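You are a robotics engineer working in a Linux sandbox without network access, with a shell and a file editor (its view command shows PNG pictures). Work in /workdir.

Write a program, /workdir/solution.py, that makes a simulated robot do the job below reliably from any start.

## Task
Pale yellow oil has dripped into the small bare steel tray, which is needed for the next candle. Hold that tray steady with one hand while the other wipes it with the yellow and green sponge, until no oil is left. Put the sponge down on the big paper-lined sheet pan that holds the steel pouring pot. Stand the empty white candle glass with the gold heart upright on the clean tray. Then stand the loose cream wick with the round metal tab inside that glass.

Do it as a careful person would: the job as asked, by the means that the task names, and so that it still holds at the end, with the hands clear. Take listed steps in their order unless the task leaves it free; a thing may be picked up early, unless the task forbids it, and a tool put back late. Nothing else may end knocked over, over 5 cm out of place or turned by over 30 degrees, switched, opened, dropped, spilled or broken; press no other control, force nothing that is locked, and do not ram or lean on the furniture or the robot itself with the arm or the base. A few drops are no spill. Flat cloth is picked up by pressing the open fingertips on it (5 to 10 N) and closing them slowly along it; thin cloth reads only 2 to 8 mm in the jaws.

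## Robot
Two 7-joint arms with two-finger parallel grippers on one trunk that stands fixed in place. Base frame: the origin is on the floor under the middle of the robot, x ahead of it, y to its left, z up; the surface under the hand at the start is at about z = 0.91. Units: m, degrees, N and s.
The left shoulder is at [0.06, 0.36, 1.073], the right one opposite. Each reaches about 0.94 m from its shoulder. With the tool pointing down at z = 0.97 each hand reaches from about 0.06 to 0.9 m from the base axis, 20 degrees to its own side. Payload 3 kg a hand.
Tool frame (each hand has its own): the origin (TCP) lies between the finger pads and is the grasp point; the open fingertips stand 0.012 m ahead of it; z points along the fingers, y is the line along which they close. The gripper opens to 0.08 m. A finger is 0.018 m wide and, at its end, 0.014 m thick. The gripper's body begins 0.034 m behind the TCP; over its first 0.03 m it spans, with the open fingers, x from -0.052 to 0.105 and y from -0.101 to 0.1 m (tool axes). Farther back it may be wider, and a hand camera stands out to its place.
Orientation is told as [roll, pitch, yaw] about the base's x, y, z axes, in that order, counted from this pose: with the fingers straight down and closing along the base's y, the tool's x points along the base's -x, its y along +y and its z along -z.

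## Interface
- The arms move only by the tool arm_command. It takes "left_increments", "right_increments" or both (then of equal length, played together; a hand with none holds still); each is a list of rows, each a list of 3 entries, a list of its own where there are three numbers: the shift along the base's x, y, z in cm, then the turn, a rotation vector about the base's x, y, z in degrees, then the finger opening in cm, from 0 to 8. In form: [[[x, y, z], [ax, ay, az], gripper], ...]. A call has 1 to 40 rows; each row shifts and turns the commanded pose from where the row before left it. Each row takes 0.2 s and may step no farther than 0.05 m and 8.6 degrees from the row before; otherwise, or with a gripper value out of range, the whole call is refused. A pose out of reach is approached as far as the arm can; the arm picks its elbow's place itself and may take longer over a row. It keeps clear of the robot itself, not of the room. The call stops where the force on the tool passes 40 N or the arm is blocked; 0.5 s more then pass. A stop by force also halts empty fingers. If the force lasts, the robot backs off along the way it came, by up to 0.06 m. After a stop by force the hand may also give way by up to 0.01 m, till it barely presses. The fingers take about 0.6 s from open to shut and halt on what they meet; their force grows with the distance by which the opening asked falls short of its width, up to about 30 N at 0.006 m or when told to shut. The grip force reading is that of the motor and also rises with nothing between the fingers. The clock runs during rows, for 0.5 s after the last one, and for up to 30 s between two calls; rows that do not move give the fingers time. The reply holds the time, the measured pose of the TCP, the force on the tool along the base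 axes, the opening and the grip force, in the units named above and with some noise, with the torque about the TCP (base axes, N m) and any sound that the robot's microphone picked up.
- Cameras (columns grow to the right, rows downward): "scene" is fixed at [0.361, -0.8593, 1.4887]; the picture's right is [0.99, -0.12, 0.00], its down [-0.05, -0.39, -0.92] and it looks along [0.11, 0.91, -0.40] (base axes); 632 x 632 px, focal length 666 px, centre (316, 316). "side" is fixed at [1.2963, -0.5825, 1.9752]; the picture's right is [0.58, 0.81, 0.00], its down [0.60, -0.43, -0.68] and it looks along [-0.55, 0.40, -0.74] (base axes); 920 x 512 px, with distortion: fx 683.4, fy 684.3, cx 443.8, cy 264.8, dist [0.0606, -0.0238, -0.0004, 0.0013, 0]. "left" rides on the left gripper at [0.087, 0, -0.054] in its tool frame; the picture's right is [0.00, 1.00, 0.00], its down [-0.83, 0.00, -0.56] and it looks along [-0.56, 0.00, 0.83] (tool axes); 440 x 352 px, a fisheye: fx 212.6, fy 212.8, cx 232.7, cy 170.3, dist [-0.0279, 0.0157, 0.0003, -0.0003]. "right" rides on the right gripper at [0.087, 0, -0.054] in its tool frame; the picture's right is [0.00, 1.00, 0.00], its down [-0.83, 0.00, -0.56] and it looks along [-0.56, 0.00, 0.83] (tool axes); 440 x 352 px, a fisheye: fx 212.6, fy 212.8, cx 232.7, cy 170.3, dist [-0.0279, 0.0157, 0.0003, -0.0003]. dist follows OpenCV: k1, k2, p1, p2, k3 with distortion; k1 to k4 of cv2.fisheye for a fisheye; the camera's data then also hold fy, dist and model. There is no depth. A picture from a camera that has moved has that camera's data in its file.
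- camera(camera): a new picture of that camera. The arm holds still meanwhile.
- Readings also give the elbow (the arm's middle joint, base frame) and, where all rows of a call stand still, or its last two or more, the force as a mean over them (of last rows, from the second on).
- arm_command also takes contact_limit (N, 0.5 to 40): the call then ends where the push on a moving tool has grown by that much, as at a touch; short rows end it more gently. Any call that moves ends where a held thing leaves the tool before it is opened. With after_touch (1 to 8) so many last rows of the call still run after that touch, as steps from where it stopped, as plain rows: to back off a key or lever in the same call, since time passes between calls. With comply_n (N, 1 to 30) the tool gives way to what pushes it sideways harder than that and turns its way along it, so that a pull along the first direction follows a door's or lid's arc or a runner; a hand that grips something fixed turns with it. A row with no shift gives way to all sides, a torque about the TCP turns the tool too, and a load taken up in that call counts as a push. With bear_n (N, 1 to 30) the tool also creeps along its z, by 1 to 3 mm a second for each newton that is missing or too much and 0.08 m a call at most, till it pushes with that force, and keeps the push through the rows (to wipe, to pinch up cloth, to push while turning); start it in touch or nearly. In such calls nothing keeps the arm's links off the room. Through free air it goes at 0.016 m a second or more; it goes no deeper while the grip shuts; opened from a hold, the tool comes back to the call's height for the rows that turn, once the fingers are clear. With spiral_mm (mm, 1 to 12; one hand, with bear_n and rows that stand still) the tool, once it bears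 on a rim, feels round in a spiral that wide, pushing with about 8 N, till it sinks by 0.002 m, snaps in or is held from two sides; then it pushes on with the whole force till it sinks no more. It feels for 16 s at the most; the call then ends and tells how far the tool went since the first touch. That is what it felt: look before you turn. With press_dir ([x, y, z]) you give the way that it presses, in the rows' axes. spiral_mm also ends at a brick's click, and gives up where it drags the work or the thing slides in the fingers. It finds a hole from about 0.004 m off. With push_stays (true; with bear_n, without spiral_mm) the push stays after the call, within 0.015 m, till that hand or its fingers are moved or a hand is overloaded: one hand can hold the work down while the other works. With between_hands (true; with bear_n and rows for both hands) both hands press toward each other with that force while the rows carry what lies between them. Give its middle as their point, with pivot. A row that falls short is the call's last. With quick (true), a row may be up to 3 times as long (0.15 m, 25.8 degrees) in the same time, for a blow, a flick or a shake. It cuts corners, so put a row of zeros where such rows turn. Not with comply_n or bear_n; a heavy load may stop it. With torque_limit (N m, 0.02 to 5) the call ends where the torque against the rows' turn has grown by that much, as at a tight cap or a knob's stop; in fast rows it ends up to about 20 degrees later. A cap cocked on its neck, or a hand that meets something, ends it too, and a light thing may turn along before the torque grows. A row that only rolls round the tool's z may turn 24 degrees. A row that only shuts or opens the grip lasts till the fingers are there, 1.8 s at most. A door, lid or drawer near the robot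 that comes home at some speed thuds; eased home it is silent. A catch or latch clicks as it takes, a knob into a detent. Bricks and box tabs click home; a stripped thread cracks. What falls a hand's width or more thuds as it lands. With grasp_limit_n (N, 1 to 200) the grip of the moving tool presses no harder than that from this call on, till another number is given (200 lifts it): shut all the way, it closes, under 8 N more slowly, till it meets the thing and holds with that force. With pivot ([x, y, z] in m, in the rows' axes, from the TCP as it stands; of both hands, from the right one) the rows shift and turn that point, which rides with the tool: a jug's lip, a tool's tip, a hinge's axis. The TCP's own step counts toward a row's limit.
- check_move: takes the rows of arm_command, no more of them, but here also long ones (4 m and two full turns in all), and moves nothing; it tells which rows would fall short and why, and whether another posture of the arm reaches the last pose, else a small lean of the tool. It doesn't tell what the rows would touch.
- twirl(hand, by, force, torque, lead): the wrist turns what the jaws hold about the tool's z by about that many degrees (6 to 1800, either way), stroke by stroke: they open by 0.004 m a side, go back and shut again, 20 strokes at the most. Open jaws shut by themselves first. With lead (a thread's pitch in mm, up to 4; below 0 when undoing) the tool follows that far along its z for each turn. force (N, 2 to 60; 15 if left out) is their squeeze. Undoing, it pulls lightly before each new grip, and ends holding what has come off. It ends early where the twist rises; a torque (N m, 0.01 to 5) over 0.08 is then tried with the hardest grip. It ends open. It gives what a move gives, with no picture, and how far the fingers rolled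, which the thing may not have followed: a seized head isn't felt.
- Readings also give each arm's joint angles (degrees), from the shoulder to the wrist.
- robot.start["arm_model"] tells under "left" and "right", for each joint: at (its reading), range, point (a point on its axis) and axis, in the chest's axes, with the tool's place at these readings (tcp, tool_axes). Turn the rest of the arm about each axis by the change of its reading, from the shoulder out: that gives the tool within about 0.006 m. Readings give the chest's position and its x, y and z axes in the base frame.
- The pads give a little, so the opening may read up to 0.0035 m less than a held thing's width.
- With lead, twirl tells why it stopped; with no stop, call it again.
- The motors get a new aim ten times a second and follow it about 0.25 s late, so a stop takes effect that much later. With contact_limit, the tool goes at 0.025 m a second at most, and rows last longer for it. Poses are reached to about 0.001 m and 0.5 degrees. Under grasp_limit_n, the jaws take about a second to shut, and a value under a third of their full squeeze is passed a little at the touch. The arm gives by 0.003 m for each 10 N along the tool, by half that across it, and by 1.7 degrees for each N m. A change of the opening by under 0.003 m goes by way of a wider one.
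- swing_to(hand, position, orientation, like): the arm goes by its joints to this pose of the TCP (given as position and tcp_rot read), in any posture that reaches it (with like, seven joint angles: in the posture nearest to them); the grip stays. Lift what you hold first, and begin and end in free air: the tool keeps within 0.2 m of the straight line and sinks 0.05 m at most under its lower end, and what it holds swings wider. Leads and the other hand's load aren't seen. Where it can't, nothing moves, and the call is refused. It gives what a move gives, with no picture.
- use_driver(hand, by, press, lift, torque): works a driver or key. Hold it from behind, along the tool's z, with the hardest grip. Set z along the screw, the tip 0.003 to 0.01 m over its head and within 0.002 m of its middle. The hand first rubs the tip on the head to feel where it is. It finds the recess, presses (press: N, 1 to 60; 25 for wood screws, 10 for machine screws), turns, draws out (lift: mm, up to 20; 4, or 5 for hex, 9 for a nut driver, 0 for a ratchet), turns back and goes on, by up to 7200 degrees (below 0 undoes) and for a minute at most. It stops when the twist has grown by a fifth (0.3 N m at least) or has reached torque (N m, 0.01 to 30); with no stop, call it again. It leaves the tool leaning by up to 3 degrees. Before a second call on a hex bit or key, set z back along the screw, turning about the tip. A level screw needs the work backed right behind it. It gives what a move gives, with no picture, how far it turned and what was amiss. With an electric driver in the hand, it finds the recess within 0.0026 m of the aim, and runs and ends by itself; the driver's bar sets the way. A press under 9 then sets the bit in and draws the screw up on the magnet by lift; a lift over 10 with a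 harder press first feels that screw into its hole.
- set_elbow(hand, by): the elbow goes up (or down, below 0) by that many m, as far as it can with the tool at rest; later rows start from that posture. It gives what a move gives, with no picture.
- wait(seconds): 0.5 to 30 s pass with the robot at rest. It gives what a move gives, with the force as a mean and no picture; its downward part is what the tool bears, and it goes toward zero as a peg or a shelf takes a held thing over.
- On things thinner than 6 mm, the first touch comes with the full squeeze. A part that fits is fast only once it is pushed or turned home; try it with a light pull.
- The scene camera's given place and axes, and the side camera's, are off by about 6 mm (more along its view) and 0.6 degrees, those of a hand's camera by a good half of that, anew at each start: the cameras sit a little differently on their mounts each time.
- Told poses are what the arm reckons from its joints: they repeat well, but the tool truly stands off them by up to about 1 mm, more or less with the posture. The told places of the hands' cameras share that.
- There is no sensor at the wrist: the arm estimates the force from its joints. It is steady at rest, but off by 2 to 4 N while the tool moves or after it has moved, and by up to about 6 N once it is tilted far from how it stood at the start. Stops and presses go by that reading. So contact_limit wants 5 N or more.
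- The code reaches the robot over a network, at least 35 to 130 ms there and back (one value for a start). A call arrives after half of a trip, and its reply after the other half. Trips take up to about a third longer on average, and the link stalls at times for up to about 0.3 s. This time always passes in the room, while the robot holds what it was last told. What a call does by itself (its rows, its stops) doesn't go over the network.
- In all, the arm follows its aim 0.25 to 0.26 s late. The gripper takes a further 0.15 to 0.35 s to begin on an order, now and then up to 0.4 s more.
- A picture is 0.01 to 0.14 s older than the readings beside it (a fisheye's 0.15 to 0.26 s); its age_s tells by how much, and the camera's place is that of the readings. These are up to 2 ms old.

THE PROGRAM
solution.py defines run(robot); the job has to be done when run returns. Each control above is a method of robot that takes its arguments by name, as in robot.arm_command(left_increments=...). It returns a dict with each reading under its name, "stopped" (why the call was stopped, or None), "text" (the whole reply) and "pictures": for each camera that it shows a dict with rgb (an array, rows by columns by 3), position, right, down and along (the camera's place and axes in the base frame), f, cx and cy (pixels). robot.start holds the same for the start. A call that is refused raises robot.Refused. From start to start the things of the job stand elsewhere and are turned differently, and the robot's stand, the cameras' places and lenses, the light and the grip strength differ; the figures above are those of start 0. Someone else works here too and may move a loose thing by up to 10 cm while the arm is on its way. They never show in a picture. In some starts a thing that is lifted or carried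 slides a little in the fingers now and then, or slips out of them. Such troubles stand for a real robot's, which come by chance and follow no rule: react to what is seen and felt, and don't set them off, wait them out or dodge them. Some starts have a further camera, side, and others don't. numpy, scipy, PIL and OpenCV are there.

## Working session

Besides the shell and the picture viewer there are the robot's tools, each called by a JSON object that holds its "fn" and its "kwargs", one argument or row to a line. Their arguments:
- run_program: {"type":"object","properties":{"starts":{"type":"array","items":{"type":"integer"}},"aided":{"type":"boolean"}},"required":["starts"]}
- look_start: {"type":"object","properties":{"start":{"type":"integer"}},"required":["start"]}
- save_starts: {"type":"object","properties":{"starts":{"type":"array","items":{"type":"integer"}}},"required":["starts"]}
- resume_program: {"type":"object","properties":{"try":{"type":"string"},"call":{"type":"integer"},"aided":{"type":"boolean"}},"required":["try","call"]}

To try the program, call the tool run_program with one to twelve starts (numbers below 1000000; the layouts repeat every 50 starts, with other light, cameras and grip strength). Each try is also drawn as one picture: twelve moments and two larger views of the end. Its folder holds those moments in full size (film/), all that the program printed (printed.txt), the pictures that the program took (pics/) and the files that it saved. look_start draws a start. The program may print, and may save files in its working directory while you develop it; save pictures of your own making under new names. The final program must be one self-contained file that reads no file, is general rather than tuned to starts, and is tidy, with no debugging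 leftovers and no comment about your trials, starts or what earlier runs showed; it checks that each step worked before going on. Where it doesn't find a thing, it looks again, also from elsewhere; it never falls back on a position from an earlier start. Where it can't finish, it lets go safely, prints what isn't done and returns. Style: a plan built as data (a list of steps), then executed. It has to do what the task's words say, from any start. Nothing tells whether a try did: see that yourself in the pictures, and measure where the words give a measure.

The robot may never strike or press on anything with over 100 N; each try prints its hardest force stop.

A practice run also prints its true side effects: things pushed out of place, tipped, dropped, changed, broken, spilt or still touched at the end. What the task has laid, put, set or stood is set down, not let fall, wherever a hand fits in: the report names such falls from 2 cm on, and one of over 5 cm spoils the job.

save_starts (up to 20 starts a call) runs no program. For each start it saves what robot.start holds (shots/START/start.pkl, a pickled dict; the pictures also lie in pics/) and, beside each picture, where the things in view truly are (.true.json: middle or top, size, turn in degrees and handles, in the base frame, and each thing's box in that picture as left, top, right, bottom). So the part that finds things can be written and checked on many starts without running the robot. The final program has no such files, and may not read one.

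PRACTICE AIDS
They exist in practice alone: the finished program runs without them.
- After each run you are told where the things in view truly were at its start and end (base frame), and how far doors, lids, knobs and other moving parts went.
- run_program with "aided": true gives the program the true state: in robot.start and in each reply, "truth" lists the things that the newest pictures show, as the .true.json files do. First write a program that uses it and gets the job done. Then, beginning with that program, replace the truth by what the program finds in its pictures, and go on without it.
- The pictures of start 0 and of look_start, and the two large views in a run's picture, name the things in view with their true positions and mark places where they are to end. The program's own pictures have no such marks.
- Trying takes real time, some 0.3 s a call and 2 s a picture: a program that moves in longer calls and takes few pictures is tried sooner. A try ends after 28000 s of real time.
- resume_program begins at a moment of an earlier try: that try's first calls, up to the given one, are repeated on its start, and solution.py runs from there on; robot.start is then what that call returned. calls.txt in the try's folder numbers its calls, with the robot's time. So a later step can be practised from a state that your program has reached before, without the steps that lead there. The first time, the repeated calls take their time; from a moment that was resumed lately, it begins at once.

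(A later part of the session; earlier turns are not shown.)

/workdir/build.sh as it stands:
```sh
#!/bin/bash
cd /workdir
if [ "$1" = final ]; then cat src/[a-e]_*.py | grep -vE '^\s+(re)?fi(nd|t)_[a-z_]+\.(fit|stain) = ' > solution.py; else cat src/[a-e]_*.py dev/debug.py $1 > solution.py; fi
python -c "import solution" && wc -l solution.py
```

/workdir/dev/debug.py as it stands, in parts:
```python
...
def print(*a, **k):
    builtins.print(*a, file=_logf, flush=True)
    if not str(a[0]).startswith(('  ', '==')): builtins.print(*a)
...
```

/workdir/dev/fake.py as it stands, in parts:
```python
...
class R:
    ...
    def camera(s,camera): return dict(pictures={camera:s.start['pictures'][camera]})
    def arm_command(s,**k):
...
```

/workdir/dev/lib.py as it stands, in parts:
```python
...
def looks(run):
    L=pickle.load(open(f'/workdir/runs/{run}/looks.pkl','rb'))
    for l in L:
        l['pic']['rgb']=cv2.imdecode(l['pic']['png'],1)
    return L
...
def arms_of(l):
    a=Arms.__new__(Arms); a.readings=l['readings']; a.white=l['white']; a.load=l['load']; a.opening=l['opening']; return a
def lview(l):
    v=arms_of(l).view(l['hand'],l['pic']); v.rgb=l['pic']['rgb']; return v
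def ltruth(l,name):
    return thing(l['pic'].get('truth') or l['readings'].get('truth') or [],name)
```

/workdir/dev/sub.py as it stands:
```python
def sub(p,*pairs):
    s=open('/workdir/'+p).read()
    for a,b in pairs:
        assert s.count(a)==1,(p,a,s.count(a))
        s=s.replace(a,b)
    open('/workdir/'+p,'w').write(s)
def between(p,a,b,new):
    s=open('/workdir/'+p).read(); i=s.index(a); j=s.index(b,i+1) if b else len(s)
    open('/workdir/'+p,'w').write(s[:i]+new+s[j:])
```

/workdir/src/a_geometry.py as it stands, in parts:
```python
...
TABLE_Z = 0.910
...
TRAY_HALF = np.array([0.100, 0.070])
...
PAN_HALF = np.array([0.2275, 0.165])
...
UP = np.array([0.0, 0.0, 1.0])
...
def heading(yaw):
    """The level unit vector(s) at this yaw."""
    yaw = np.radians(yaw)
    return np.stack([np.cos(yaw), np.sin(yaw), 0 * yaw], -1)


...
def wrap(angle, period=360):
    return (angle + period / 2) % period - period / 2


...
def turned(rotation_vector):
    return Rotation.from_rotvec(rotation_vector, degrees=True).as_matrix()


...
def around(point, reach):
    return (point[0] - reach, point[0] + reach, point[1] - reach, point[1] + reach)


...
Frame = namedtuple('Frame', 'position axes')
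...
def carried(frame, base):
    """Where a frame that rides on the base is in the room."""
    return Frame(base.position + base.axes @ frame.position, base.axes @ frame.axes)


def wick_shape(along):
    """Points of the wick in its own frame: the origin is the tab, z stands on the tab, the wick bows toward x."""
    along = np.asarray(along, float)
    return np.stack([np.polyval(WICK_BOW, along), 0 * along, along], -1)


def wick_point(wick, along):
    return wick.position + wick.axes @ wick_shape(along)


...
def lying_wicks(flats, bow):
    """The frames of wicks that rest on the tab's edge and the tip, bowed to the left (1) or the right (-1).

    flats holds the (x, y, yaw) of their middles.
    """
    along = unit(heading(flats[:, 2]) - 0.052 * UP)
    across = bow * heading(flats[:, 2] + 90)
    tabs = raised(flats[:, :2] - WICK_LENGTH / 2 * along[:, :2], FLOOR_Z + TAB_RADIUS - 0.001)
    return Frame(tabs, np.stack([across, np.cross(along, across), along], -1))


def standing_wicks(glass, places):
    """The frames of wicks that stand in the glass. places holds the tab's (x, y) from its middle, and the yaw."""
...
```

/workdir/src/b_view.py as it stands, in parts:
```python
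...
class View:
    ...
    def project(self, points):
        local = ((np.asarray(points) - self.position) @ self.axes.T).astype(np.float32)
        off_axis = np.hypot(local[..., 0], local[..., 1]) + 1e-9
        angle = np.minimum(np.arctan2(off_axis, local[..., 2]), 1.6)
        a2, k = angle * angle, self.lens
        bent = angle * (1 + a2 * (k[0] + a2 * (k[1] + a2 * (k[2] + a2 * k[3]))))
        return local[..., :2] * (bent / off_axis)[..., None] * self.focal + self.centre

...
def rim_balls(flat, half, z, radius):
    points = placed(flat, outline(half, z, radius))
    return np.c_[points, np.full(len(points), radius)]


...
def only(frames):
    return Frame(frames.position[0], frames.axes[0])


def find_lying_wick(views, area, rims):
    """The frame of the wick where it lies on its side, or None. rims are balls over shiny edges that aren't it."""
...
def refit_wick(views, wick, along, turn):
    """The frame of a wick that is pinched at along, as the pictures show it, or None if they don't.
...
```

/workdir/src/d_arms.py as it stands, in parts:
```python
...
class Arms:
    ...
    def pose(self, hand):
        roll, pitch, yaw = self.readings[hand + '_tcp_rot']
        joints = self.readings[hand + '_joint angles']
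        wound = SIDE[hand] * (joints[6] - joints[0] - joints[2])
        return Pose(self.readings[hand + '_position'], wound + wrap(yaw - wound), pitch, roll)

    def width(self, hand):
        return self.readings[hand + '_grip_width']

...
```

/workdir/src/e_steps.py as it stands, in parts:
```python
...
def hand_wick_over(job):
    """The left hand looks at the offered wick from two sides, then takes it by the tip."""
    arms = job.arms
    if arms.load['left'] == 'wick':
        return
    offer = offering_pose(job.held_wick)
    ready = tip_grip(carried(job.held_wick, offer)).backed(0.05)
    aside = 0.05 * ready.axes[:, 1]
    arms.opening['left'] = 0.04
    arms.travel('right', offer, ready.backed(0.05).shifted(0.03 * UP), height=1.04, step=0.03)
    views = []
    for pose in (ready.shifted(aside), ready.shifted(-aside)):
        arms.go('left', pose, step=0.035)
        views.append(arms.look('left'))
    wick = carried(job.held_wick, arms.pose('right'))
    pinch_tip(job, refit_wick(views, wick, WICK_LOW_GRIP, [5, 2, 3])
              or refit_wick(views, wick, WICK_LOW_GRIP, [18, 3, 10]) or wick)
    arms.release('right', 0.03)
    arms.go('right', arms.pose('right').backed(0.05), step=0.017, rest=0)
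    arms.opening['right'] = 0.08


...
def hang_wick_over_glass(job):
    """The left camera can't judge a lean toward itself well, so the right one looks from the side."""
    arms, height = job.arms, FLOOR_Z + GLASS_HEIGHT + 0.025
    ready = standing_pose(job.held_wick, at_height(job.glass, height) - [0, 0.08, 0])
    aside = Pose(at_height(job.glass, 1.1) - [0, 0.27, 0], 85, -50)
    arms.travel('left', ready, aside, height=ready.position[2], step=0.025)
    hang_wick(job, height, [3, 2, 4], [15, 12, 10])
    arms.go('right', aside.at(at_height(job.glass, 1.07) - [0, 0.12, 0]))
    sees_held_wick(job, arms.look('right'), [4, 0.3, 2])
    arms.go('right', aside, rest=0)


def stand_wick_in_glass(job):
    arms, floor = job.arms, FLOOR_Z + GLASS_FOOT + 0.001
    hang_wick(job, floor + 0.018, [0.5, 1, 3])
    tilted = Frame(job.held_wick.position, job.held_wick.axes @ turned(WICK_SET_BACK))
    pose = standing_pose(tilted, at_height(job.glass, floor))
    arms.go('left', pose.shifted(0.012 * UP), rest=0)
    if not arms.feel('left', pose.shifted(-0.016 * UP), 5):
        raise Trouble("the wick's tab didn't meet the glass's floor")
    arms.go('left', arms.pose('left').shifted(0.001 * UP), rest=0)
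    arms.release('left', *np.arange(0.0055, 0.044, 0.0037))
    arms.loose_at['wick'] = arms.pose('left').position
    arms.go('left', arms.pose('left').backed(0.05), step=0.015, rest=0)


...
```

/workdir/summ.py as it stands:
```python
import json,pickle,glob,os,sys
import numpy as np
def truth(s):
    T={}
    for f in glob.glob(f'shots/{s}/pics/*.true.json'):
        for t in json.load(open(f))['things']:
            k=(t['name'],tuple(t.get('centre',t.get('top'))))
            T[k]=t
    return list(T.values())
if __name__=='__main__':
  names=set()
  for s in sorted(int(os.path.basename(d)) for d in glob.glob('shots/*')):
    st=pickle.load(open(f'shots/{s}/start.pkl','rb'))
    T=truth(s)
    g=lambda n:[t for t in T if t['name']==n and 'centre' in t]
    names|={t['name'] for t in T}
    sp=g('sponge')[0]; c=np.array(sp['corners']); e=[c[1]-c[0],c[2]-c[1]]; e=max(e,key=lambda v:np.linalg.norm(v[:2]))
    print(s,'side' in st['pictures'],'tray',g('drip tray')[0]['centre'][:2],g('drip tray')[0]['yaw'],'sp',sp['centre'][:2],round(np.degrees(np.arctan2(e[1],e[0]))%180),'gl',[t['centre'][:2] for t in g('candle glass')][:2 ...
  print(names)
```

{"fn": "resume_program", "kwargs": {
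  "try": "031_start24",
  "call": 83,
  "aided": true
}}

```text
start 24: the program ran to its end; ended at 143 s after 23 calls; force stops 0; side effects: none; picture: runs/033_start24/film.png
truly, at the start (base frame, m): sponge middle [0.447, -0.192, 0.926]; drip tray middle [0.517, 0.149, 0.915], turned -173.0 degrees; front sheet pan top [0.835, -0.074, 0.912], turned -91.0 degrees; candle glass middle [0.816, -0.009, 0.956], turned -91.0 degrees; drip tray top [0.517, 0.146, 0.912], turned -173.0 degrees; tabbed wick middle [0.849, -0.077, 0.918], turned -91.0 degrees; curled label strip middle [0.732, 0.031, 0.927], turned -91.0 degrees; candle glass middle [0.818, 0.093, 0.956], turned -91.0 degrees; kitchen scale tare button middle [0.694, 0.465, 0.929], slid to -0.0 (shut 0.0, open 0.002); label drawer middle [0.587, 0.28, 0.829], slid to 0.0 (shut 0.0, open 0.3)
truly, at the end (base frame, m): sponge middle [0.75, -0.138, 0.929]; drip tray middle [0.517, 0.149, 0.915], turned -173.0 degrees; front sheet pan top [0.835, -0.074, 0.912], turned -91.0 degrees; candle glass middle [0.516, 0.149, 0.957], turned -72.0 degrees; drip tray top [0.517, 0.146, 0.912], turned -173.0 degrees; tabbed wick middle [0.526, 0.171, 1.003], turned 82.0 degrees; curled label strip middle [0.732, 0.03, 0.927], turned -90.0 degrees; candle glass middle [0.818, 0.092, 0.956], turned -90.0 degrees; sheet pan middle [0.835, -0.074, 0.923], turned -91.0 degrees; parchment liner middle [0.844, -0.074, 0.914], its own corners [[0.69, 0.136, 0.913], [0.687, -0.282, 0.913], [0.989, -0.263, 0.933], [0.993, 0.112, 0.93]], 100% lying open; stirring stick middle [0.839, -0.193, 0.914], turned -2.0 degrees; kitchen scale tare button middle [0.694, 0.465, 0.929], slid to -0.0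 (shut 0.0, open 0.002); stirring stick middle [0.841, -0.244, 0.914], turned -2.0 degrees; pouring pot middle [0.919, 0.03, 0.972], turned 90.0 degrees
truly, parts that move: kitchen scale tare button slides from 0 (shut) to 2 (open) mm: -0 at the start, -0 to -0 on the way, -0 at the end; label drawer slides from 0 (shut) to 300 (open) mm: 0 at the start, 0 to 0 on the way, 0 at the end
held [{'centre': [0.524, 0.146, 1.006], 'yaw': 82.0, 'tilt': 3}]
[{'name': 'tabbed wick', 'centre': [0.524, 0.146, 1.006], 'size': [0.027, 0.019, 0.153], 'yaw': 82.0, 'tilt': 3, 'foot_top_z': [0.929, 1.083]}]
0.0055 [{'centre': [0.526, 0.171, 1.003], 'yaw': 82.0, 'tilt': 18}]
0.0092 [{'centre': [0.526, 0.171, 1.003], 'yaw': 82.0, 'tilt': 18}]
0.0129 [{'centre': [0.526, 0.171, 1.003], 'yaw': 82.0, 'tilt': 18}]
0.0166 [{'centre': [0.526, 0.171, 1.003], 'yaw': 82.0, 'tilt': 18}]
0.0203 [{'centre': [0.526, 0.171, 1.003], 'yaw': 82.0, 'tilt': 18}]
0.0240 [{'centre': [0.526, 0.171, 1.003], 'yaw': 82.0, 'tilt': 18}]
0.0277 [{'centre': [0.526, 0.171, 1.003], 'yaw': 82.0, 'tilt': 18}]
0.0314 [{'centre': [0.526, 0.171, 1.003], 'yaw': 82.0, 'tilt': 18}]
0.0351 [{'centre': [0.526, 0.171, 1.003], 'yaw': 82.0, 'tilt': 18}]
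0.0388 [{'centre': [0.526, 0.171, 1.003], 'yaw': 82.0, 'tilt': 18}]
0.0425 [{'centre': [0.526, 0.171, 1.003], 'yaw': 82.0, 'tilt': 18}]
```

```bash
cd /workdir && ls runs/033_start24/pics | head -30; python - <<'E'
import cv2,glob,numpy as np
fs=sorted(glob.glob('/workdir/runs/033_start24/pics/*left.png'))[-12:][:3]
print(fs)
cv2.imwrite('/tmp/m.png',np.hstack([cv2.resize(cv2.imread(f)[60:330,130:330],None,fx=3,fy=3,interpolation=cv2.INTER_CUBIC) for f in fs]))
E
```

```text
105_left.json
105_left.png
107_left.json
107_left.png
109_left.json
109_left.png
111_left.json
111_left.png
113_left.json
113_left.png
116_left.json
116_left.png
118_left.json
118_left.png
120_left.json
120_left.png
122_left.json
122_left.png
124_left.json
124_left.png
126_left.json
126_left.png
129_left.json
129_left.png
['/workdir/runs/033_start24/pics/105_left.png', '/workdir/runs/033_start24/pics/107_left.png', '/workdir/runs/033_start24/pics/109_left.png']
```

View /tmp/m.png

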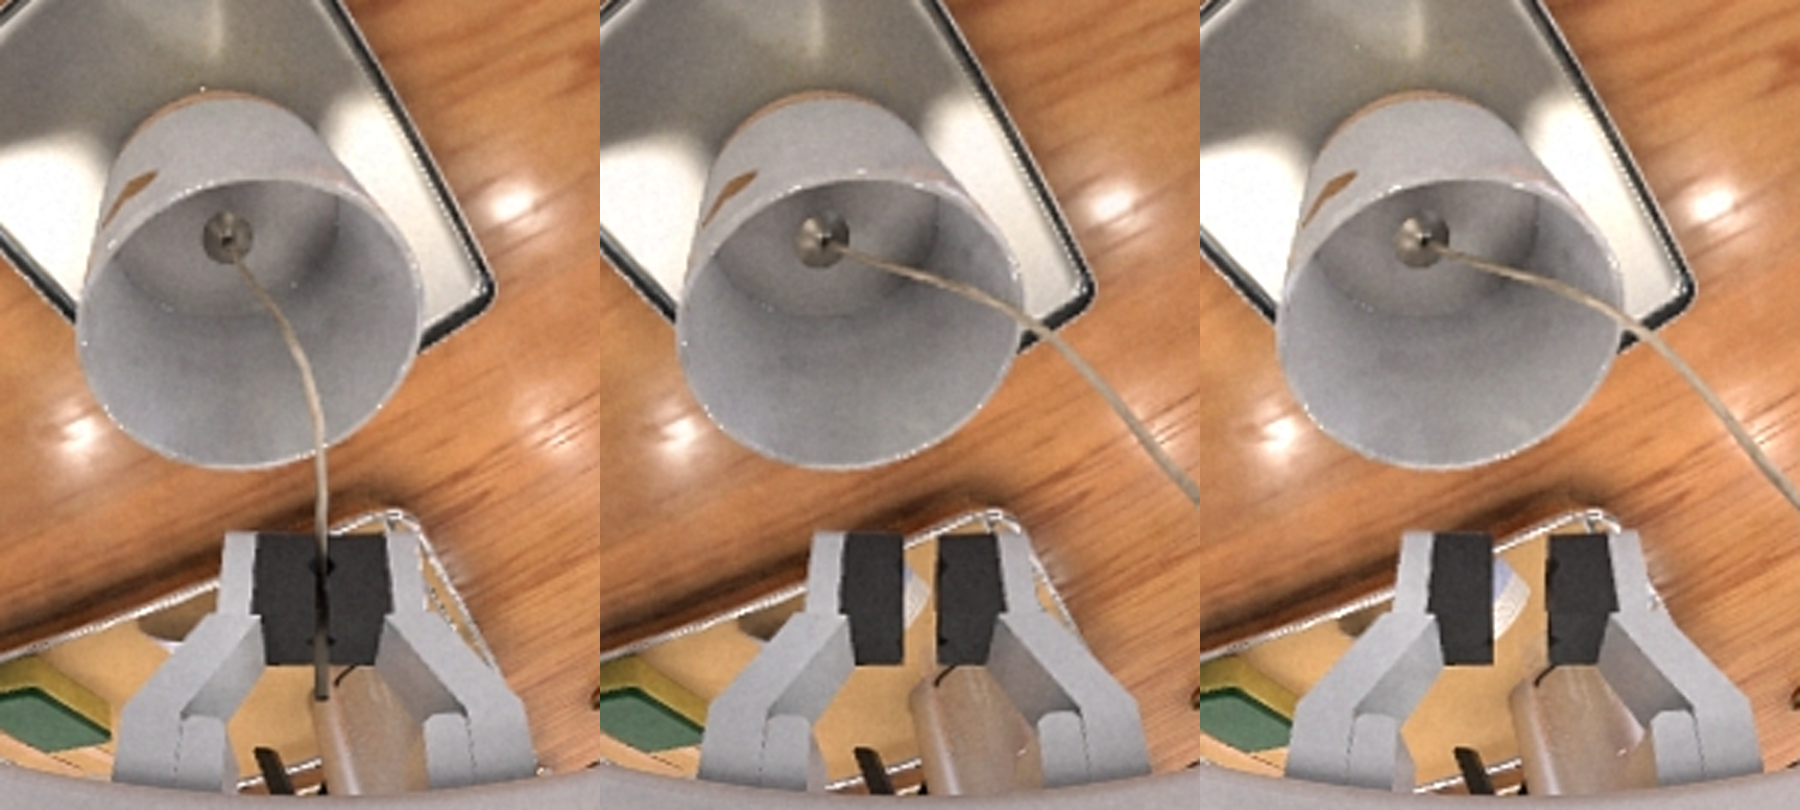

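```bash
cd /workdir && cat > solution.py <<'E'
import numpy as np
def run(robot):
    def show(tag):
        r = robot.camera(camera='left')
        w = [t for t in r.get('truth') or r['pictures']['left'].get('truth') or [] if t['name'] == 'tabbed wick']
        print(tag, [[v for k, v in t.items() if k in ('centre', 'tilt', 'yaw', 'foot_top_z')] for t in w])
        return w
    show('held')
    for k, o in enumerate(np.arange(0.0055, 0.044, 0.0037)):
        r = robot.arm_command(left_increments=[[[0, 0, 0], [0, 0, 0], 100 * o]])
        if k < 5 or k == 10: show('%.4f' % o)
E
```

```text
(no output)
```

{"fn": "resume_program", "kwargs": {
  "try": "031_start24",
  "call": 82,
  "aided": true
}}

```text
start 24: the program ran to its end; ended at 142 s after 18 calls; force stops 0; side effects: none; picture: runs/034_start24/film.png
truly, at the start (base frame, m): sponge middle [0.447, -0.192, 0.926]; drip tray middle [0.517, 0.149, 0.915], turned -173.0 degrees; front sheet pan top [0.835, -0.074, 0.912], turned -91.0 degrees; candle glass middle [0.816, -0.009, 0.956], turned -91.0 degrees; drip tray top [0.517, 0.146, 0.912], turned -173.0 degrees; tabbed wick middle [0.849, -0.077, 0.918], turned -91.0 degrees; curled label strip middle [0.732, 0.031, 0.927], turned -91.0 degrees; candle glass middle [0.818, 0.093, 0.956], turned -91.0 degrees; kitchen scale tare button middle [0.694, 0.465, 0.929], slid to -0.0 (shut 0.0, open 0.002); label drawer middle [0.587, 0.28, 0.829], slid to 0.0 (shut 0.0, open 0.3)
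truly, at the end (base frame, m): sponge middle [0.75, -0.138, 0.929]; drip tray middle [0.517, 0.149, 0.915], turned -173.0 degrees; front sheet pan top [0.835, -0.074, 0.912], turned -91.0 degrees; candle glass middle [0.516, 0.149, 0.957], turned -72.0 degrees; drip tray top [0.517, 0.146, 0.912], turned -173.0 degrees; tabbed wick middle [0.527, 0.171, 1.003], turned 83.0 degrees; curled label strip middle [0.732, 0.03, 0.927], turned -90.0 degrees; candle glass middle [0.818, 0.092, 0.956], turned -90.0 degrees; sheet pan middle [0.835, -0.074, 0.923], turned -91.0 degrees; parchment liner middle [0.844, -0.074, 0.914], its own corners [[0.69, 0.136, 0.913], [0.687, -0.282, 0.913], [0.989, -0.263, 0.933], [0.993, 0.112, 0.93]], 100% lying open; stirring stick middle [0.839, -0.193, 0.914], turned -2.0 degrees; kitchen scale tare button middle [0.694, 0.465, 0.929], slid to -0.0 (shut 0.0, open 0.002); stirring stick middle [0.841, -0.244, 0.914], turned -2.0 degrees; pouring pot middle [0.919, 0.03, 0.972], turned 90.0 degrees
truly, parts that move: kitchen scale tare button slides from 0 (shut) to 2 (open) mm: -0 at the start, -0 to -0 on the way, -0 at the end; label drawer slides from 0 (shut) to 300 (open) mm: 0 at the start, 0 to 0 on the way, 0 at the end; tool drawer slides from 0 (shut) to 300 (open) mm: 0 at the start, 0 to 0 on the way, 0 at the end; thermometer key slides from 0 (shut) to 2 (open) mm: -0 at the start, -0 to -0 on the way, -0 at the end
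held [[[0.524, 0.147, 1.005], 82.0, 3, [0.928, 1.082]]]
0.0055 [[[0.52, 0.152, 1.005], 82.0, 3, [0.928, 1.082]]]
0.0092 [[[0.527, 0.171, 1.003], 83.0, 18, [0.926, 1.08]]]
0.0129 [[[0.527, 0.171, 1.003], 83.0, 18, [0.926, 1.08]]]
0.0166 [[[0.527, 0.171, 1.003], 83.0, 18, [0.926, 1.08]]]
0.0203 [[[0.527, 0.171, 1.003], 83.0, 18, [0.926, 1.08]]]
0.0425 [[[0.527, 0.171, 1.003], 83.0, 18, [0.926, 1.08]]]
```

```bash
cd /workdir && ls runs | tr '\n' ' '; cd dev; cat > t34.py <<'E'
from lib import *
for r in sorted(glob.glob('/workdir/runs/0[12]*')):
    if not os.path.exists(r+'/looks.pkl'): continue
    try: L=looks(os.path.basename(r))
    except Exception as e: continue
    out=[]
    for l in L:
        if l['load'].get('left')=='wick' and l['hand']=='left':
            t=ltruth(l,'tabbed wick')
            if t:
                a=arms_of(l); p=a.pose('left')
                out.append('tw%+d t%d w%.1f'%(wrap(t[0]['yaw']-p.angles[0]-90,180),t[0]['tilt'],1000*a.width('left')))
    if out: print(os.path.basename(r),out)
E
python t34.py
```

```text
003_start0 004_start11 005_start11 006_start16 007_start16 008_start16 009_start16 010_start16 011_start16 012_start16 013_start0 013_start2 013_start3 014_start0 014_start7 014_start9 015_start1 015_start4 015_start5 015_start6 015_start8 015_start9 016_start8 017_start9 018_start9 019_start9 020_start1 020_start10 020_start11 020_start12 020_start13 020_start14 020_start15 020_start16 021_start17 021_start18 021_start19 021_start20 021_start21 021_start22 021_start23 021_start24 021_start25 021_start26 021_start27 021_start28 022_start19 023_start24 024_start24 025_start19 026_start19 027_start19 028_start14 029_start22 030_start19 031_start19 031_start20 031_start24 031_start27 032_start24 033_start24 034_start24 014_start0 ['tw+13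 t4 w1.6', 'tw+14 t1 w1.6', 'tw+13 t1 w1.6']
014_start7 ['tw+12 t5 w1.4', 'tw+12 t2 w1.4', 'tw+11 t2 w1.4']
015_start4 ['tw+1 t1 w1.6', 'tw+1 t2 w1.6']
015_start5 ['tw+0 t1 w1.7', 'tw+0 t1 w1.7']
015_start6 ['tw+5 t1 w1.5', 'tw+5 t2 w1.5']
015_start9 ['tw-2 t1 w1.7', 'tw-2 t1 w1.7']
017_start9 ['tw-1 t1 w1.7', 'tw-1 t2 w1.7', 'tw-4 t1 w1.7', 'tw+1 t1 w1.7', 'tw+2 t1 w1.7', 'tw-2 t1 w1.7', 'tw-5 t1 w1.7', 'tw-4 t1 w1.7', 'tw+0 t1 w1.7', 'tw+0 t2 w1.7']
018_start9 ['tw-2 t1 w1.7', 'tw-2 t2 w1.7', 'tw-2 t1 w1.7', 'tw-2 t1 w1.7', 'tw+0 t1 w1.7', 'tw+0 t2 w1.7', 'tw-3 t1 w1.7', 'tw-4 t1 w1.7', 'tw-3 t1 w1.7', 'tw-3 t1 w1.7', 'tw-2 t1 w1.7', 'tw-2 t1 w1.7', 'tw+0 t1 w1.7', 'tw+0 t1 w1.7', 'tw+0 t1 w1.7', 'tw+0 t1 w1.7']
019_start9 ['tw-2 t1 w1.7', 'tw-2 t2 w1.7', 'tw-3 t1 w1.7', 'tw-3 t1 w1.7', 'tw-2 t1 w1.7', 'tw-2 t1 w1.7', 'tw-2 t1 w1.7', 'tw-2 t1 w1.7', 'tw-3 t1 w1.7', 'tw-3 t1 w1.7', 'tw-4 t1 w1.7', 'tw-4 t2 w1.7', 'tw-4 t1 w1.7', 'tw-5 t2 w1.7', 'tw-3 t1 w1.7', 'tw-3 t1 w1.7', 'tw-4 t1 w1.7', 'tw-4 t2 w1.7', 'tw-5 t1 w1.7', 'tw-5 t1 w1.7']
020_start1 ['tw-9 t2 w1.6', 'tw-9 t2 w1.6']
020_start10 ['tw-7 t4 w1.5', 'tw-7 t1 w1.5', 'tw-7 t1 w1.5']
020_start11 ['tw+0 t1 w1.6', 'tw+1 t1 w1.6']
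020_start12 ['tw+3 t1 w1.7', 'tw+3 t1 w1.7']
020_start13 ['tw-5 t1 w1.8', 'tw-5 t1 w1.8', 'tw-5 t1 w1.8']
020_start14 ['tw+5 t1 w1.7', 'tw+4 t1 w1.7']
020_start15 ['tw+2 t2 w1.6', 'tw+3 t3 w1.6']
020_start16 ['tw+1 t1 w1.8', 'tw+1 t1 w1.8']
```

```bash
cd /workdir/dev; cat > t35.py <<'E'
from lib import *
from multiprocessing import Pool
def one(run):
    L=looks(run)
    ho=[l for l in L if l['step']=='hand_wick_over'][:2]
    if len(ho)<2: return run,None
    a=arms_of(ho[1]); w=carried(Frame(*ho[1]['job']['held_wick']),a.pose('right'))
    V=[lview(l) for l in ho]
    refit_wick(V,w,WICK_LOW_GRIP,[5,3,15]); f=refit_wick.fit
    tw=None
    for l in L:
        if l['load'].get('left')=='wick' and l['hand']=='left':
            t=ltruth(l,'tabbed wick')
            if t: tw=wrap(t[0]['yaw']-arms_of(l).pose('left').angles[0]-90,180); break
    return run,np.round(f,2).tolist(),tw
runs=[os.path.basename(r) for r in sorted(glob.glob('/workdir/runs/020*')+glob.glob('/workdir/runs/021*')+glob.glob('/workdir/runs/031*')+glob.glob('/workdir/runs/014*'))]
with Pool(4) as p:
    for r in p.map(one,runs): print(*r)
E
nproc; python t35.py
```

```text
2
014_start0 [0.36, 0.17, -2.64, 0.08, -1.84, -0.81, -7.6] 13.800000000000011
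014_start7 [0.34, -2.01, -1.39, 0.98, -3.54, -1.58, 0.52] 12.199999999999989
014_start9 None
020_start1 [0.46, -2.22, 0.8, -4.75, 1.04, -0.63, -0.75] -9.599999999999994
020_start10 [0.44, 0.93, -1.86, -5.53, -0.26, -1.08, 5.42] -7.700000000000003
020_start11 [0.49, -0.64, -0.31, -1.9, -0.17, -0.99, 8.61] 0.9000000000000057
020_start12 [0.48, -2.44, 5.96, -1.58, 0.25, -1.39, 9.27] 3.5999999999999943
020_start13 [0.4, -2.6, -2.33, -0.19, -1.96, -2.63, 15.8] -5.1000000000000085
020_start14 [0.35, 3.51, -1.43, -5.94, -0.14, -4.51, 9.78] 5.400000000000006
020_start15 [0.48, -0.38, 3.65, -4.04, -0.36, -1.42, 7.4] 2.799999999999997
020_start16 [0.47, -4.72, 1.41, -1.24, -0.21, -1.46, 2.33] 1.3000000000000114
021_start17 [0.47, 0.81, -4.61, -5.09, -0.38, -1.58, 8.17] None
021_start18 [0.48, -1.7, -1.83, -1.51, -1.07, -1.57, 1.61] None
021_start19 [0.47, -1.3, 2.1, -1.25, 0.34, -0.91, 6.9] None
021_start20 None
021_start21 [0.45, -0.5, 2.55, -1.15, -0.74, -1.47, 5.23] None
021_start22 [0.4, 2.04, -0.72, -11.38, -0.07, -1.49, 0.02] None
021_start23 [0.45, 2.2, -1.87, -7.77, -0.02, -1.9, 4.12] None
021_start24 None
021_start25 [0.51, -1.21, -1.25, -1.09, 0.03, -0.9, 4.22] None
021_start26 [0.48, 4.67, -2.35, -5.45, 0.02, -1.55, 8.73] None
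021_start27 [0.46, 6.64, -0.92, 1.25, -0.41, -1.19, 15.46] None
021_start28 [0.41, -3.33, -5.06, -11.62, -0.03, -1.3, 7.72] None
031_start19 [0.51, -0.99, 1.69, 0.35, 0.04, -1.03, 4.98] None
031_start20 [0.48, -4.47, -3.21, -2.1, 1.4, -0.43, 13.16] None
031_start24 [0.48, 2.32, -2.75, 0.1, -0.72, -0.58, 14.92] None
031_start27 [0.47, 5.24, 0.42, 3.68, 0.49, -0.23, 16.21] None
```

```bash
cd /workdir/dev; cat > t36.py <<'E'
from lib import *
ims=[]
for s in (19,20,24,27):
    L=looks('031_start%d'%s)
    for i,l in enumerate(L):
        if l['step']=='hang_wick_over_glass' and l['hand']=='right':
            a=arms_of(l); w=carried(Frame(*l['job']['held_wick']),a.pose('left'))
            v=lview(l); v0=lview(L[i-1])
            w1=refit_wick([v],w,WICK_TIP_GRIP,[4,0.3,12]); f=refit_wick.fit
            print(s,i,np.round(f,2))
            t=turned(f[None,4:])[0]; pv=wick_shape(WICK_TIP_GRIP)
            wf=Frame(w.position+w.axes@(pv+f[1:4]/1000-t@pv),w.axes@t)
            im=cv2.resize(v.rgb[...,::-1],None,fx=3,fy=3,interpolation=cv2.INTER_CUBIC)
            for q in v.project(wf.position+wick_shape(np.linspace(0,WICK_LENGTH,8))@wf.axes.T): cv2.circle(im,tuple(np.rint(q*3+1).astype(int)),2,(255,0,0),-1)
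            ims.append(im[400:1000,580:860])
cv2.imwrite('/tmp/m.png',np.hstack(ims))
E
python t36.py
```

```text
19 19 [ 0.34  0.01 -0.09  1.55 -0.62 -0.    7.47]
20 20 [ 0.43  2.48 -3.71 -2.75  1.36  0.04 18.32]
20 27 [ 0.42  2.74 -2.02  5.41 -3.09 -0.05 -2.8 ]
24 19 [ 0.46  2.47  2.69  0.62  2.34 -0.02 17.87]
24 26 [ 0.31 -0.12  6.85  0.91 -1.13  0.03 -6.08]
27 19 [ 4.200e-01  2.750e+00 -2.000e+00  2.500e+00  5.500e-01  1.000e-02
  1.102e+01]
```

View /tmp/m.png

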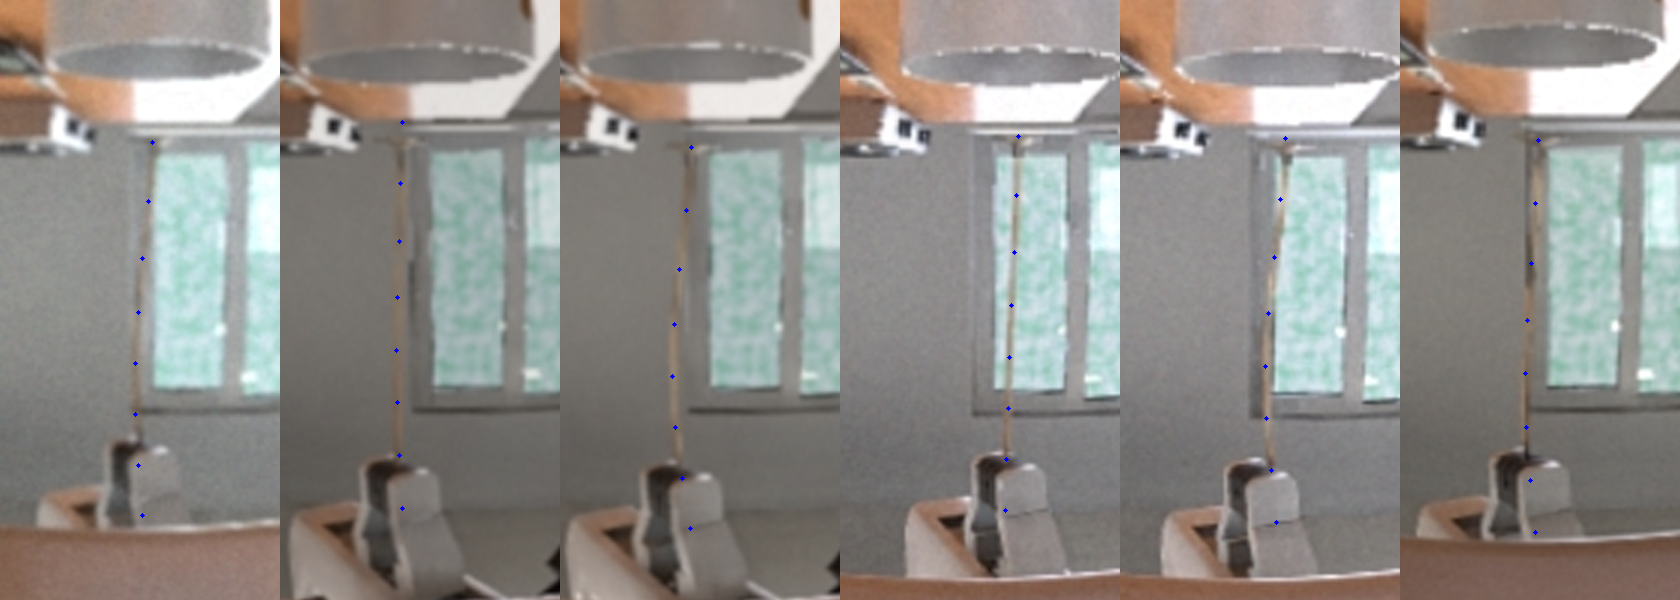

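```bash
cd /workdir && python - <<'E'
import sys; sys.path.insert(0,'dev')
from sub import sub
sub('src/a_geometry.py',
 ('''    """The frames of wicks that rest on the tab's edge and the tip, bowed to the left (1) or the right (-1).''',
  '''    """The frames of wicks that rest on the tab's edge, the bow and the tip, bowed to the left (1) or the right (-1).'''),
 ('''    across = bow * heading(flats[:, 2] + 90)
''','''    across = bow * heading(flats[:, 2] + 90)
'''),
 ('''    return Frame(tabs, np.stack([across, np.cross(along, across), along], -1))


def standing''','''    return Frame(tabs, np.stack([across, np.cross(along, across), along], -1) @ turned(-9 * bow * UP))


def standing'''))
sub('src/e_steps.py',
 ('WICK_LOW_GRIP, [5, 2, 3])','WICK_LOW_GRIP, [5, 2, 10])'),
 ('WICK_LOW_GRIP, [18, 3, 10])','WICK_LOW_GRIP, [18, 3, 15])'),
 ("[4, 0.3, 2])","[4, 0.3, 12])"),
 ("[0.5, 1, 3])","[0.5, 1, 1])"),
 ("[3, 2, 4], [15, 12, 10])","[3, 2, 3], [15, 12, 10])"),
 ("The left camera can't judge a lean toward itself well, so the right one looks from the side.","The left camera can't judge a twist or a lean toward itself well, so the right one looks from the side."))
E
./build.sh; cd dev; python - <<'E'
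from lib import *
w=only(lying_wicks(np.array([[0.75,-0.08,0.0]]),-1)); print(w.axes.round(2), [wick_point(w,a).round(4) for a in (0,0.028,0.086,0.149)])
w=only(lying_wicks(np.array([[0.75,-0.08,0.0]]),1)); print(w.axes.round(2), [wick_point(w,a).round(4) for a in (0,0.028,0.086,0.149)])
for s in (19,20,24,27):
    L=looks('031_start%d'%s)
    l=[l for l in L if l['step']=='take_wick'][0]
    j=l['job']
    rims = np.vstack([rim_balls(j['pan'], PAN_HALF - 0.011, TABLE_Z + 0.017, 0.02), rim_balls(j['tray'], TRAY_HALF - 0.004, TABLE_Z + 0.008, 0.008)])
    w=find_lying_wick([lview(l)],around(j['wick'][0],0.2),rims); print(s,w.position.round(4),w.axes[:,0].round(2),find_lying_wick.fit)
E
```

```text
1460 solution.py
[[-0.01 -0.05  1.  ]
 [-0.99  0.16  0.  ]
 [-0.16 -0.99 -0.05]] [array([ 0.6756, -0.08  ,  0.9215]), array([ 0.7035, -0.0856,  0.9192]), array([ 0.7614, -0.0956,  0.9146]), array([ 0.8244, -0.0844,  0.9131])]
[[-0.01  0.05  1.  ]
 [ 0.99  0.16  0.  ]
 [-0.16  0.99 -0.05]] [array([ 0.6756, -0.08  ,  0.9215]), array([ 0.7035, -0.0744,  0.9192]), array([ 0.7614, -0.0644,  0.9146]), array([ 0.8244, -0.0756,  0.9131])]
19 [ 0.7228 -0.0724  0.9215] [-0.03 -0.99 -0.16] [0.81, 0.81, 0.76, 0.57, 0.57, 0.41]
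20 [ 0.6719 -0.0774  0.9215] [-0.04 -0.99 -0.16] [0.83, 0.83, 0.83, 0.57, 0.54, 0.45]
24 [ 0.7764 -0.0756  0.9215] [-0.   -0.99 -0.16] [0.85, 0.85, 0.85, 0.62, 0.62, 0.48]
27 [ 0.6671 -0.0754  0.9215] [-0.03 -0.99 -0.16] [0.87, 0.87, 0.67, 0.67, 0.49, 0.46]
```

{"fn": "run_program", "kwargs": {
  "starts": [70,74,0,2,3,7],
  "aided": true
}}

```text
start 70: the program ran to its end; ended at 280 s after 184 calls; force stops 0; side effects: none; picture: runs/035_start70/film.png
truly, at the start (base frame, m): sponge middle [0.435, -0.075, 0.926]; drip tray middle [0.412, 0.148, 0.915], turned -31.0 degrees; front sheet pan top [0.735, -0.074, 0.912], turned -91.0 degrees; candle glass middle [0.716, -0.009, 0.956], turned -91.0 degrees; drip tray top [0.414, 0.15, 0.912], turned -31.0 degrees; tabbed wick middle [0.749, -0.077, 0.918], turned -91.0 degrees; candle glass middle [0.718, 0.093, 0.956], turned -91.0 degrees; kitchen scale tare button middle [0.594, 0.465, 0.929], slid to -0.0 (shut 0.0, open 0.002); curled label strip middle [0.632, 0.031, 0.927], turned -91.0 degrees; stirring stick middle [0.738, -0.193, 0.914], turned -2.0 degrees; stirring stick middle [0.74, -0.244, 0.914], turned -3.0 degrees; sheet pan middle [0.735, -0.074, 0.923], turned -91.0 degrees; parchment liner middle [0.743, -0.074, 0.914], its own corners [[0.59, 0.137, 0.913], [0.585, -0.281, 0.913], [0.889, -0.263, 0.932], [0.893, 0.111, 0.93]], 100% lying open; beaker middle [0.834, -0.186, 0.947], turned 95.0 degrees; kitchen scale middle [0.68, 0.52, 0.919], turned -90.0 degrees; pouring pot middle [0.819, 0.03, 0.972], turned 89.0 degrees
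truly, at the end (base frame, m): sponge middle [0.649, -0.143, 0.929]; drip tray middle [0.412, 0.148, 0.915], turned -31.0 degrees; front sheet pan top [0.735, -0.074, 0.912], turned -91.0 degrees; candle glass middle [0.408, 0.146, 0.957], turned -63.0 degrees; drip tray top [0.414, 0.15, 0.912], turned -31.0 degrees; tabbed wick middle [0.408, 0.147, 1.005], turned 62.0 degrees; kitchen scale tare button middle [0.594, 0.465, 0.929], slid to -0.0 (shut 0.0, open 0.002); fig candle middle [0.63, -0.61, 0.954], turned -90.0 degrees; tool drawer middle [0.487, -0.48, 0.829], slid to 0.0 (shut 0.0, open 0.3); probe thermometer middle [0.6, 0.76, 0.917], turned -90.0 degrees; kitchen scale middle [0.68, 0.52, 0.919], turned -90.0 degrees; pine candle middle [0.65, -0.73, 0.954], turned -90.0 degrees
truly, parts that move: kitchen scale tare button slides from 0 (shut) to 2 (open) mm: -0 at the start, -0 to -0 on the way, -0 at the end; label drawer slides from 0 (shut) to 300 (open) mm: 0 at the start, 0 to 0 on the way, 0 at the end; thermometer key slides from 0 (shut) to 2 (open) mm: -0 at the start, -0 to -0 on the way, -0 at the end; tool drawer slides from 0 (shut) to 300 (open) mm: 0 at the start, 0 to 0 on the way, 0 at the end
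stand the wick in the glass: the wick isn't seen standing in the glass
stand the wick in the glass: the wick can't be seen
stand the wick in the glass: the wick can't be seen
Done.
END t 280.1

start 74: the program ran to its end; ended at 155 s after 102 calls; force stops 0; side effects: none; picture: runs/035_start74/film.png
truly, at the start (base frame, m): sponge middle [0.447, -0.192, 0.926]; drip tray middle [0.517, 0.149, 0.915], turned -173.0 degrees; front sheet pan top [0.835, -0.074, 0.912], turned -91.0 degrees; candle glass middle [0.816, -0.009, 0.956], turned -91.0 degrees; drip tray top [0.517, 0.146, 0.912], turned -173.0 degrees; tabbed wick middle [0.849, -0.077, 0.918], turned -91.0 degrees; candle glass middle [0.818, 0.093, 0.956], turned -91.0 degrees; curled label strip middle [0.732, 0.031, 0.927], turned -91.0 degrees; kitchen scale tare button middle [0.694, 0.465, 0.929], slid to -0.0 (shut 0.0, open 0.002); label drawer middle [0.587, 0.28, 0.829], slid to 0.0 (shut 0.0, open 0.3); pouring pot middle [0.919, 0.03, 0.972], turned 89.0 degrees; kitchen scale middle [0.78, 0.52, 0.919], turned -90.0 degrees
truly, at the end (base frame, m): sponge middle [0.735, -0.142, 0.929]; drip tray middle [0.517, 0.149, 0.915], turned -173.0 degrees; front sheet pan top [0.835, -0.074, 0.912], turned -91.0 degrees; candle glass middle [0.511, 0.149, 0.957], turned -87.0 degrees; drip tray top [0.517, 0.146, 0.912], turned -173.0 degrees; tabbed wick middle [0.518, 0.155, 1.005], turned 64.0 degrees; kitchen scale tare button middle [0.694, 0.465, 0.929], slid to -0.0 (shut 0.0, open 0.002); tool drawer middle [0.587, -0.48, 0.829], slid to 0.0 (shut 0.0, open 0.3)
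truly, parts that move: kitchen scale tare button slides from 0 (shut) to 2 (open) mm: -0 at the start, -0 to -0 on the way, -0 at the end; label drawer slides from 0 (shut) to 300 (open) mm: 0 at the start, 0 to 0 on the way, 0 at the end; tool drawer slides from 0 (shut) to 300 (open) mm: 0 at the start, 0 to 0 on the way, 0 at the end; thermometer key slides from 0 (shut) to 2 (open) mm: -0 at the start, -0 to -0 on the way, -0 at the end
Done.
END t 154.5

start 0: the program ran to its end; ended at 156 s after 99 calls; force stops 0; side effects: none; picture: runs/035_start0/film.png
truly, at the start (base frame, m): sponge middle [0.394, -0.073, 0.926]; drip tray middle [0.406, 0.135, 0.915], turned 9.0 degrees; front sheet pan top [0.735, -0.074, 0.912], turned -91.0 degrees; candle glass middle [0.716, -0.009, 0.956], turned -91.0 degrees; drip tray top [0.406, 0.138, 0.912], turned 9.0 degrees; tabbed wick middle [0.749, -0.077, 0.918], turned -91.0 degrees; kitchen scale tare button middle [0.594, 0.465, 0.929], slid to -0.0 (shut 0.0, open 0.002); candle glass middle [0.718, 0.093, 0.956], turned -91.0 degrees; curled label strip middle [0.632, 0.031, 0.927], turned -91.0 degrees; kitchen scale middle [0.68, 0.52, 0.919], turned -90.0 degrees; stirring stick middle [0.738, -0.193, 0.914], turned -2.0 degrees; stirring stick middle [0.74, -0.244, 0.914], turned -3.0 degrees; sheet pan middle [0.735, -0.074, 0.923], turned -91.0 degrees; parchment liner middle [0.743, -0.074, 0.914], its own corners [[0.59, 0.137, 0.913], [0.585, -0.281, 0.913], [0.889, -0.263, 0.932], [0.893, 0.111, 0.93]], 100% lying open
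truly, at the end (base frame, m): sponge middle [0.646, -0.144, 0.929]; drip tray middle [0.406, 0.135, 0.915], turned 9.0 degrees; front sheet pan top [0.735, -0.074, 0.912], turned -91.0 degrees; candle glass middle [0.408, 0.139, 0.957], turned -73.0 degrees; drip tray top [0.406, 0.138, 0.912], turned 9.0 degrees; tabbed wick middle [0.415, 0.144, 1.005], turned 52.0 degrees; kitchen scale tare button middle [0.594, 0.465, 0.929], slid to -0.0 (shut 0.0, open 0.002); fig candle middle [0.63, -0.61, 0.954], turned -90.0 degrees; tool drawer middle [0.487, -0.48, 0.829], slid to 0.0 (shut 0.0, open 0.3); probe thermometer middle [0.6, 0.76, 0.917], turned -90.0 degrees; kitchen scale middle [0.68, 0.52, 0.919], turned -90.0 degrees; pine candle middle [0.65, -0.73, 0.954], turned -90.0 degrees
truly, parts that move: kitchen scale tare button slides from 0 (shut) to 2 (open) mm: -0 at the start, -0 to -0 on the way, -0 at the end; label drawer slides from 0 (shut) to 300 (open) mm: 0 at the start, 0 to 0 on the way, 0 at the end; thermometer key slides from 0 (shut) to 2 (open) mm: -0 at the start, -0 to -0 on the way, -0 at the end; tool drawer slides from 0 (shut) to 300 (open) mm: 0 at the start, 0 to 0 on the way, 0 at the end
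Done.
END t 155.5

start 2: the program ran to its end; ended at 145 s after 99 calls; force stops 0; side effects: none; picture: runs/035_start2/film.png
truly, at the start (base frame, m): sponge middle [0.364, -0.146, 0.926]; drip tray middle [0.42, 0.08, 0.915], turned -90.0 degrees; front sheet pan top [0.735, -0.124, 0.912], turned -91.0 degrees; candle glass middle [0.716, -0.059, 0.956], turned -91.0 degrees; drip tray top [0.423, 0.08, 0.912], turned -90.0 degrees; tabbed wick middle [0.749, -0.127, 0.918], turned -91.0 degrees; stirring stick middle [0.74, -0.294, 0.914], turned -3.0 degrees; stirring stick middle [0.738, -0.243, 0.914], turned -2.0 degrees; sheet pan middle [0.735, -0.124, 0.923], turned -91.0 degrees; parchment liner middle [0.743, -0.124, 0.914], its own corners [[0.59, 0.087, 0.913], [0.585, -0.331, 0.913], [0.889, -0.313, 0.932], [0.893, 0.061, 0.93]], 100% lying open; curled label strip middle [0.632, -0.019, 0.927], turned -91.0 degrees; beaker middle [0.838, -0.293, 0.947], turned 95.0 degrees; beaker middle [0.834, -0.236, 0.947], turned 95.0 degrees
truly, at the end (base frame, m): sponge middle [0.652, -0.197, 0.929]; drip tray middle [0.42, 0.08, 0.915], turned -90.0 degrees; front sheet pan top [0.735, -0.124, 0.912], turned -91.0 degrees; candle glass middle [0.424, 0.084, 0.957], turned -66.0 degrees; drip tray top [0.423, 0.08, 0.912], turned -90.0 degrees; tabbed wick middle [0.429, 0.088, 1.005], turned 48.0 degrees; kitchen scale tare button middle [0.594, 0.415, 0.929], slid to -0.0 (shut 0.0, open 0.002); thermometer key middle [0.6, 0.612, 0.924], slid to -0.0 (shut 0.0, open 0.002); probe thermometer middle [0.6, 0.71, 0.917], turned -90.0 degrees; fig candle middle [0.63, -0.66, 0.954], turned -90.0 degrees; tool drawer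 middle [0.487, -0.53, 0.829], slid to 0.0 (shut 0.0, open 0.3); kitchen scale middle [0.68, 0.47, 0.919], turned -90.0 degrees
truly, parts that move: label drawer slides from 0 (shut) to 300 (open) mm: 0 at the start, 0 to 0 on the way, 0 at the end; kitchen scale tare button slides from 0 (shut) to 2 (open) mm: -0 at the start, -0 to -0 on the way, -0 at the end; thermometer key slides from 0 (shut) to 2 (open) mm: -0 at the start, -0 to -0 on the way, -0 at the end; tool drawer slides from 0 (shut) to 300 (open) mm: 0 at the start, 0 to 0 on the way, 0 at the end
Done.
END t 145.2

start 3: the program ran to its end; ended at 157 s after 100 calls; force stops 0; side effects: none; picture: runs/035_start3/film.png
truly, at the start (base frame, m): sponge middle [0.511, -0.031, 0.926]; drip tray middle [0.452, 0.125, 0.915], turned 179.0 degrees; front sheet pan top [0.785, -0.074, 0.912], turned -91.0 degrees; candle glass middle [0.766, -0.009, 0.956], turned -91.0 degrees; drip tray top [0.452, 0.122, 0.912], turned 179.0 degrees; tabbed wick middle [0.799, -0.077, 0.918], turned -91.0 degrees; kitchen scale tare button middle [0.644, 0.465, 0.929], slid to -0.0 (shut 0.0, open 0.002); curled label strip middle [0.682, 0.031, 0.927], turned -91.0 degrees; candle glass middle [0.768, 0.093, 0.956], turned -91.0 degrees
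truly, at the end (base frame, m): sponge middle [0.693, -0.148, 0.929]; drip tray middle [0.452, 0.125, 0.915], turned 179.0 degrees; front sheet pan top [0.785, -0.074, 0.912], turned -91.0 degrees; candle glass middle [0.455, 0.127, 0.957], turned -65.0 degrees; drip tray top [0.452, 0.122, 0.912], turned 179.0 degrees; tabbed wick middle [0.466, 0.129, 1.005], turned 56.0 degrees; kitchen scale tare button middle [0.644, 0.465, 0.929], slid to -0.0 (shut 0.0, open 0.002); fig candle middle [0.68, -0.61, 0.954], turned -90.0 degrees; tool drawer middle [0.537, -0.48, 0.829], slid to 0.0 (shut 0.0, open 0.3)
truly, parts that move: kitchen scale tare button slides from 0 (shut) to 2 (open) mm: -0 at the start, -0 to -0 on the way, -0 at the end; label drawer slides from 0 (shut) to 300 (open) mm: 0 at the start, 0 to 0 on the way, 0 at the end; thermometer key slides from 0 (shut) to 2 (open) mm: -0 at the start, -0 to -0 on the way, -0 at the end; tool drawer slides from 0 (shut) to 300 (open) mm: 0 at the start, 0 to 0 on the way, 0 at the end
Done.
END t 157.2

start 7: the program ran to its end; ended at 205 s after 134 calls; force stops 0; side effects: none; picture: runs/035_start7/film.png
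truly, at the start (base frame, m): sponge middle [0.41, -0.086, 0.926]; drip tray middle [0.472, 0.196, 0.915], turned -173.0 degrees; front sheet pan top [0.785, -0.024, 0.912], turned -91.0 degrees; candle glass middle [0.766, 0.041, 0.956], turned -91.0 degrees; drip tray top [0.472, 0.193, 0.912], turned -173.0 degrees; tabbed wick middle [0.799, -0.027, 0.918], turned -91.0 degrees; stirring stick middle [0.79, -0.194, 0.914], turned -3.0 degrees; stirring stick middle [0.788, -0.143, 0.914], turned -2.0 degrees
truly, at the end (base frame, m): sponge middle [0.699, -0.092, 0.929]; drip tray middle [0.472, 0.196, 0.915], turned -173.0 degrees; front sheet pan top [0.785, -0.024, 0.912], turned -91.0 degrees; candle glass middle [0.482, 0.209, 0.957], turned -71.0 degrees; drip tray top [0.472, 0.193, 0.912], turned -173.0 degrees; tabbed wick middle [0.481, 0.21, 1.005], turned 72.0 degrees; kitchen scale tare button middle [0.644, 0.515, 0.929], slid to -0.0 (shut 0.0, open 0.002); fig candle middle [0.68, -0.56, 0.954], turned -90.0 degrees; tool drawer middle [0.537, -0.43, 0.829], slid to 0.0 (shut 0.0, open 0.3)
truly, parts that move: label drawer slides from 0 (shut) to 300 (open) mm: 0 at the start, 0 to 0 on the way, 0 at the end; tool drawer slides from 0 (shut) to 300 (open) mm: 0 at the start, 0 to 0 on the way, 0 at the end; kitchen scale tare button slides from 0 (shut) to 2 (open) mm: -0 at the start, -0 to -0 on the way, -0 at the end; thermometer key slides from 0 (shut) to 2 (open) mm: -0 at the start, -0 to -0 on the way, -0 at the end
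stand the wick in the glass: the wick isn't seen standing in the glass
Done.
END t 205.4
```

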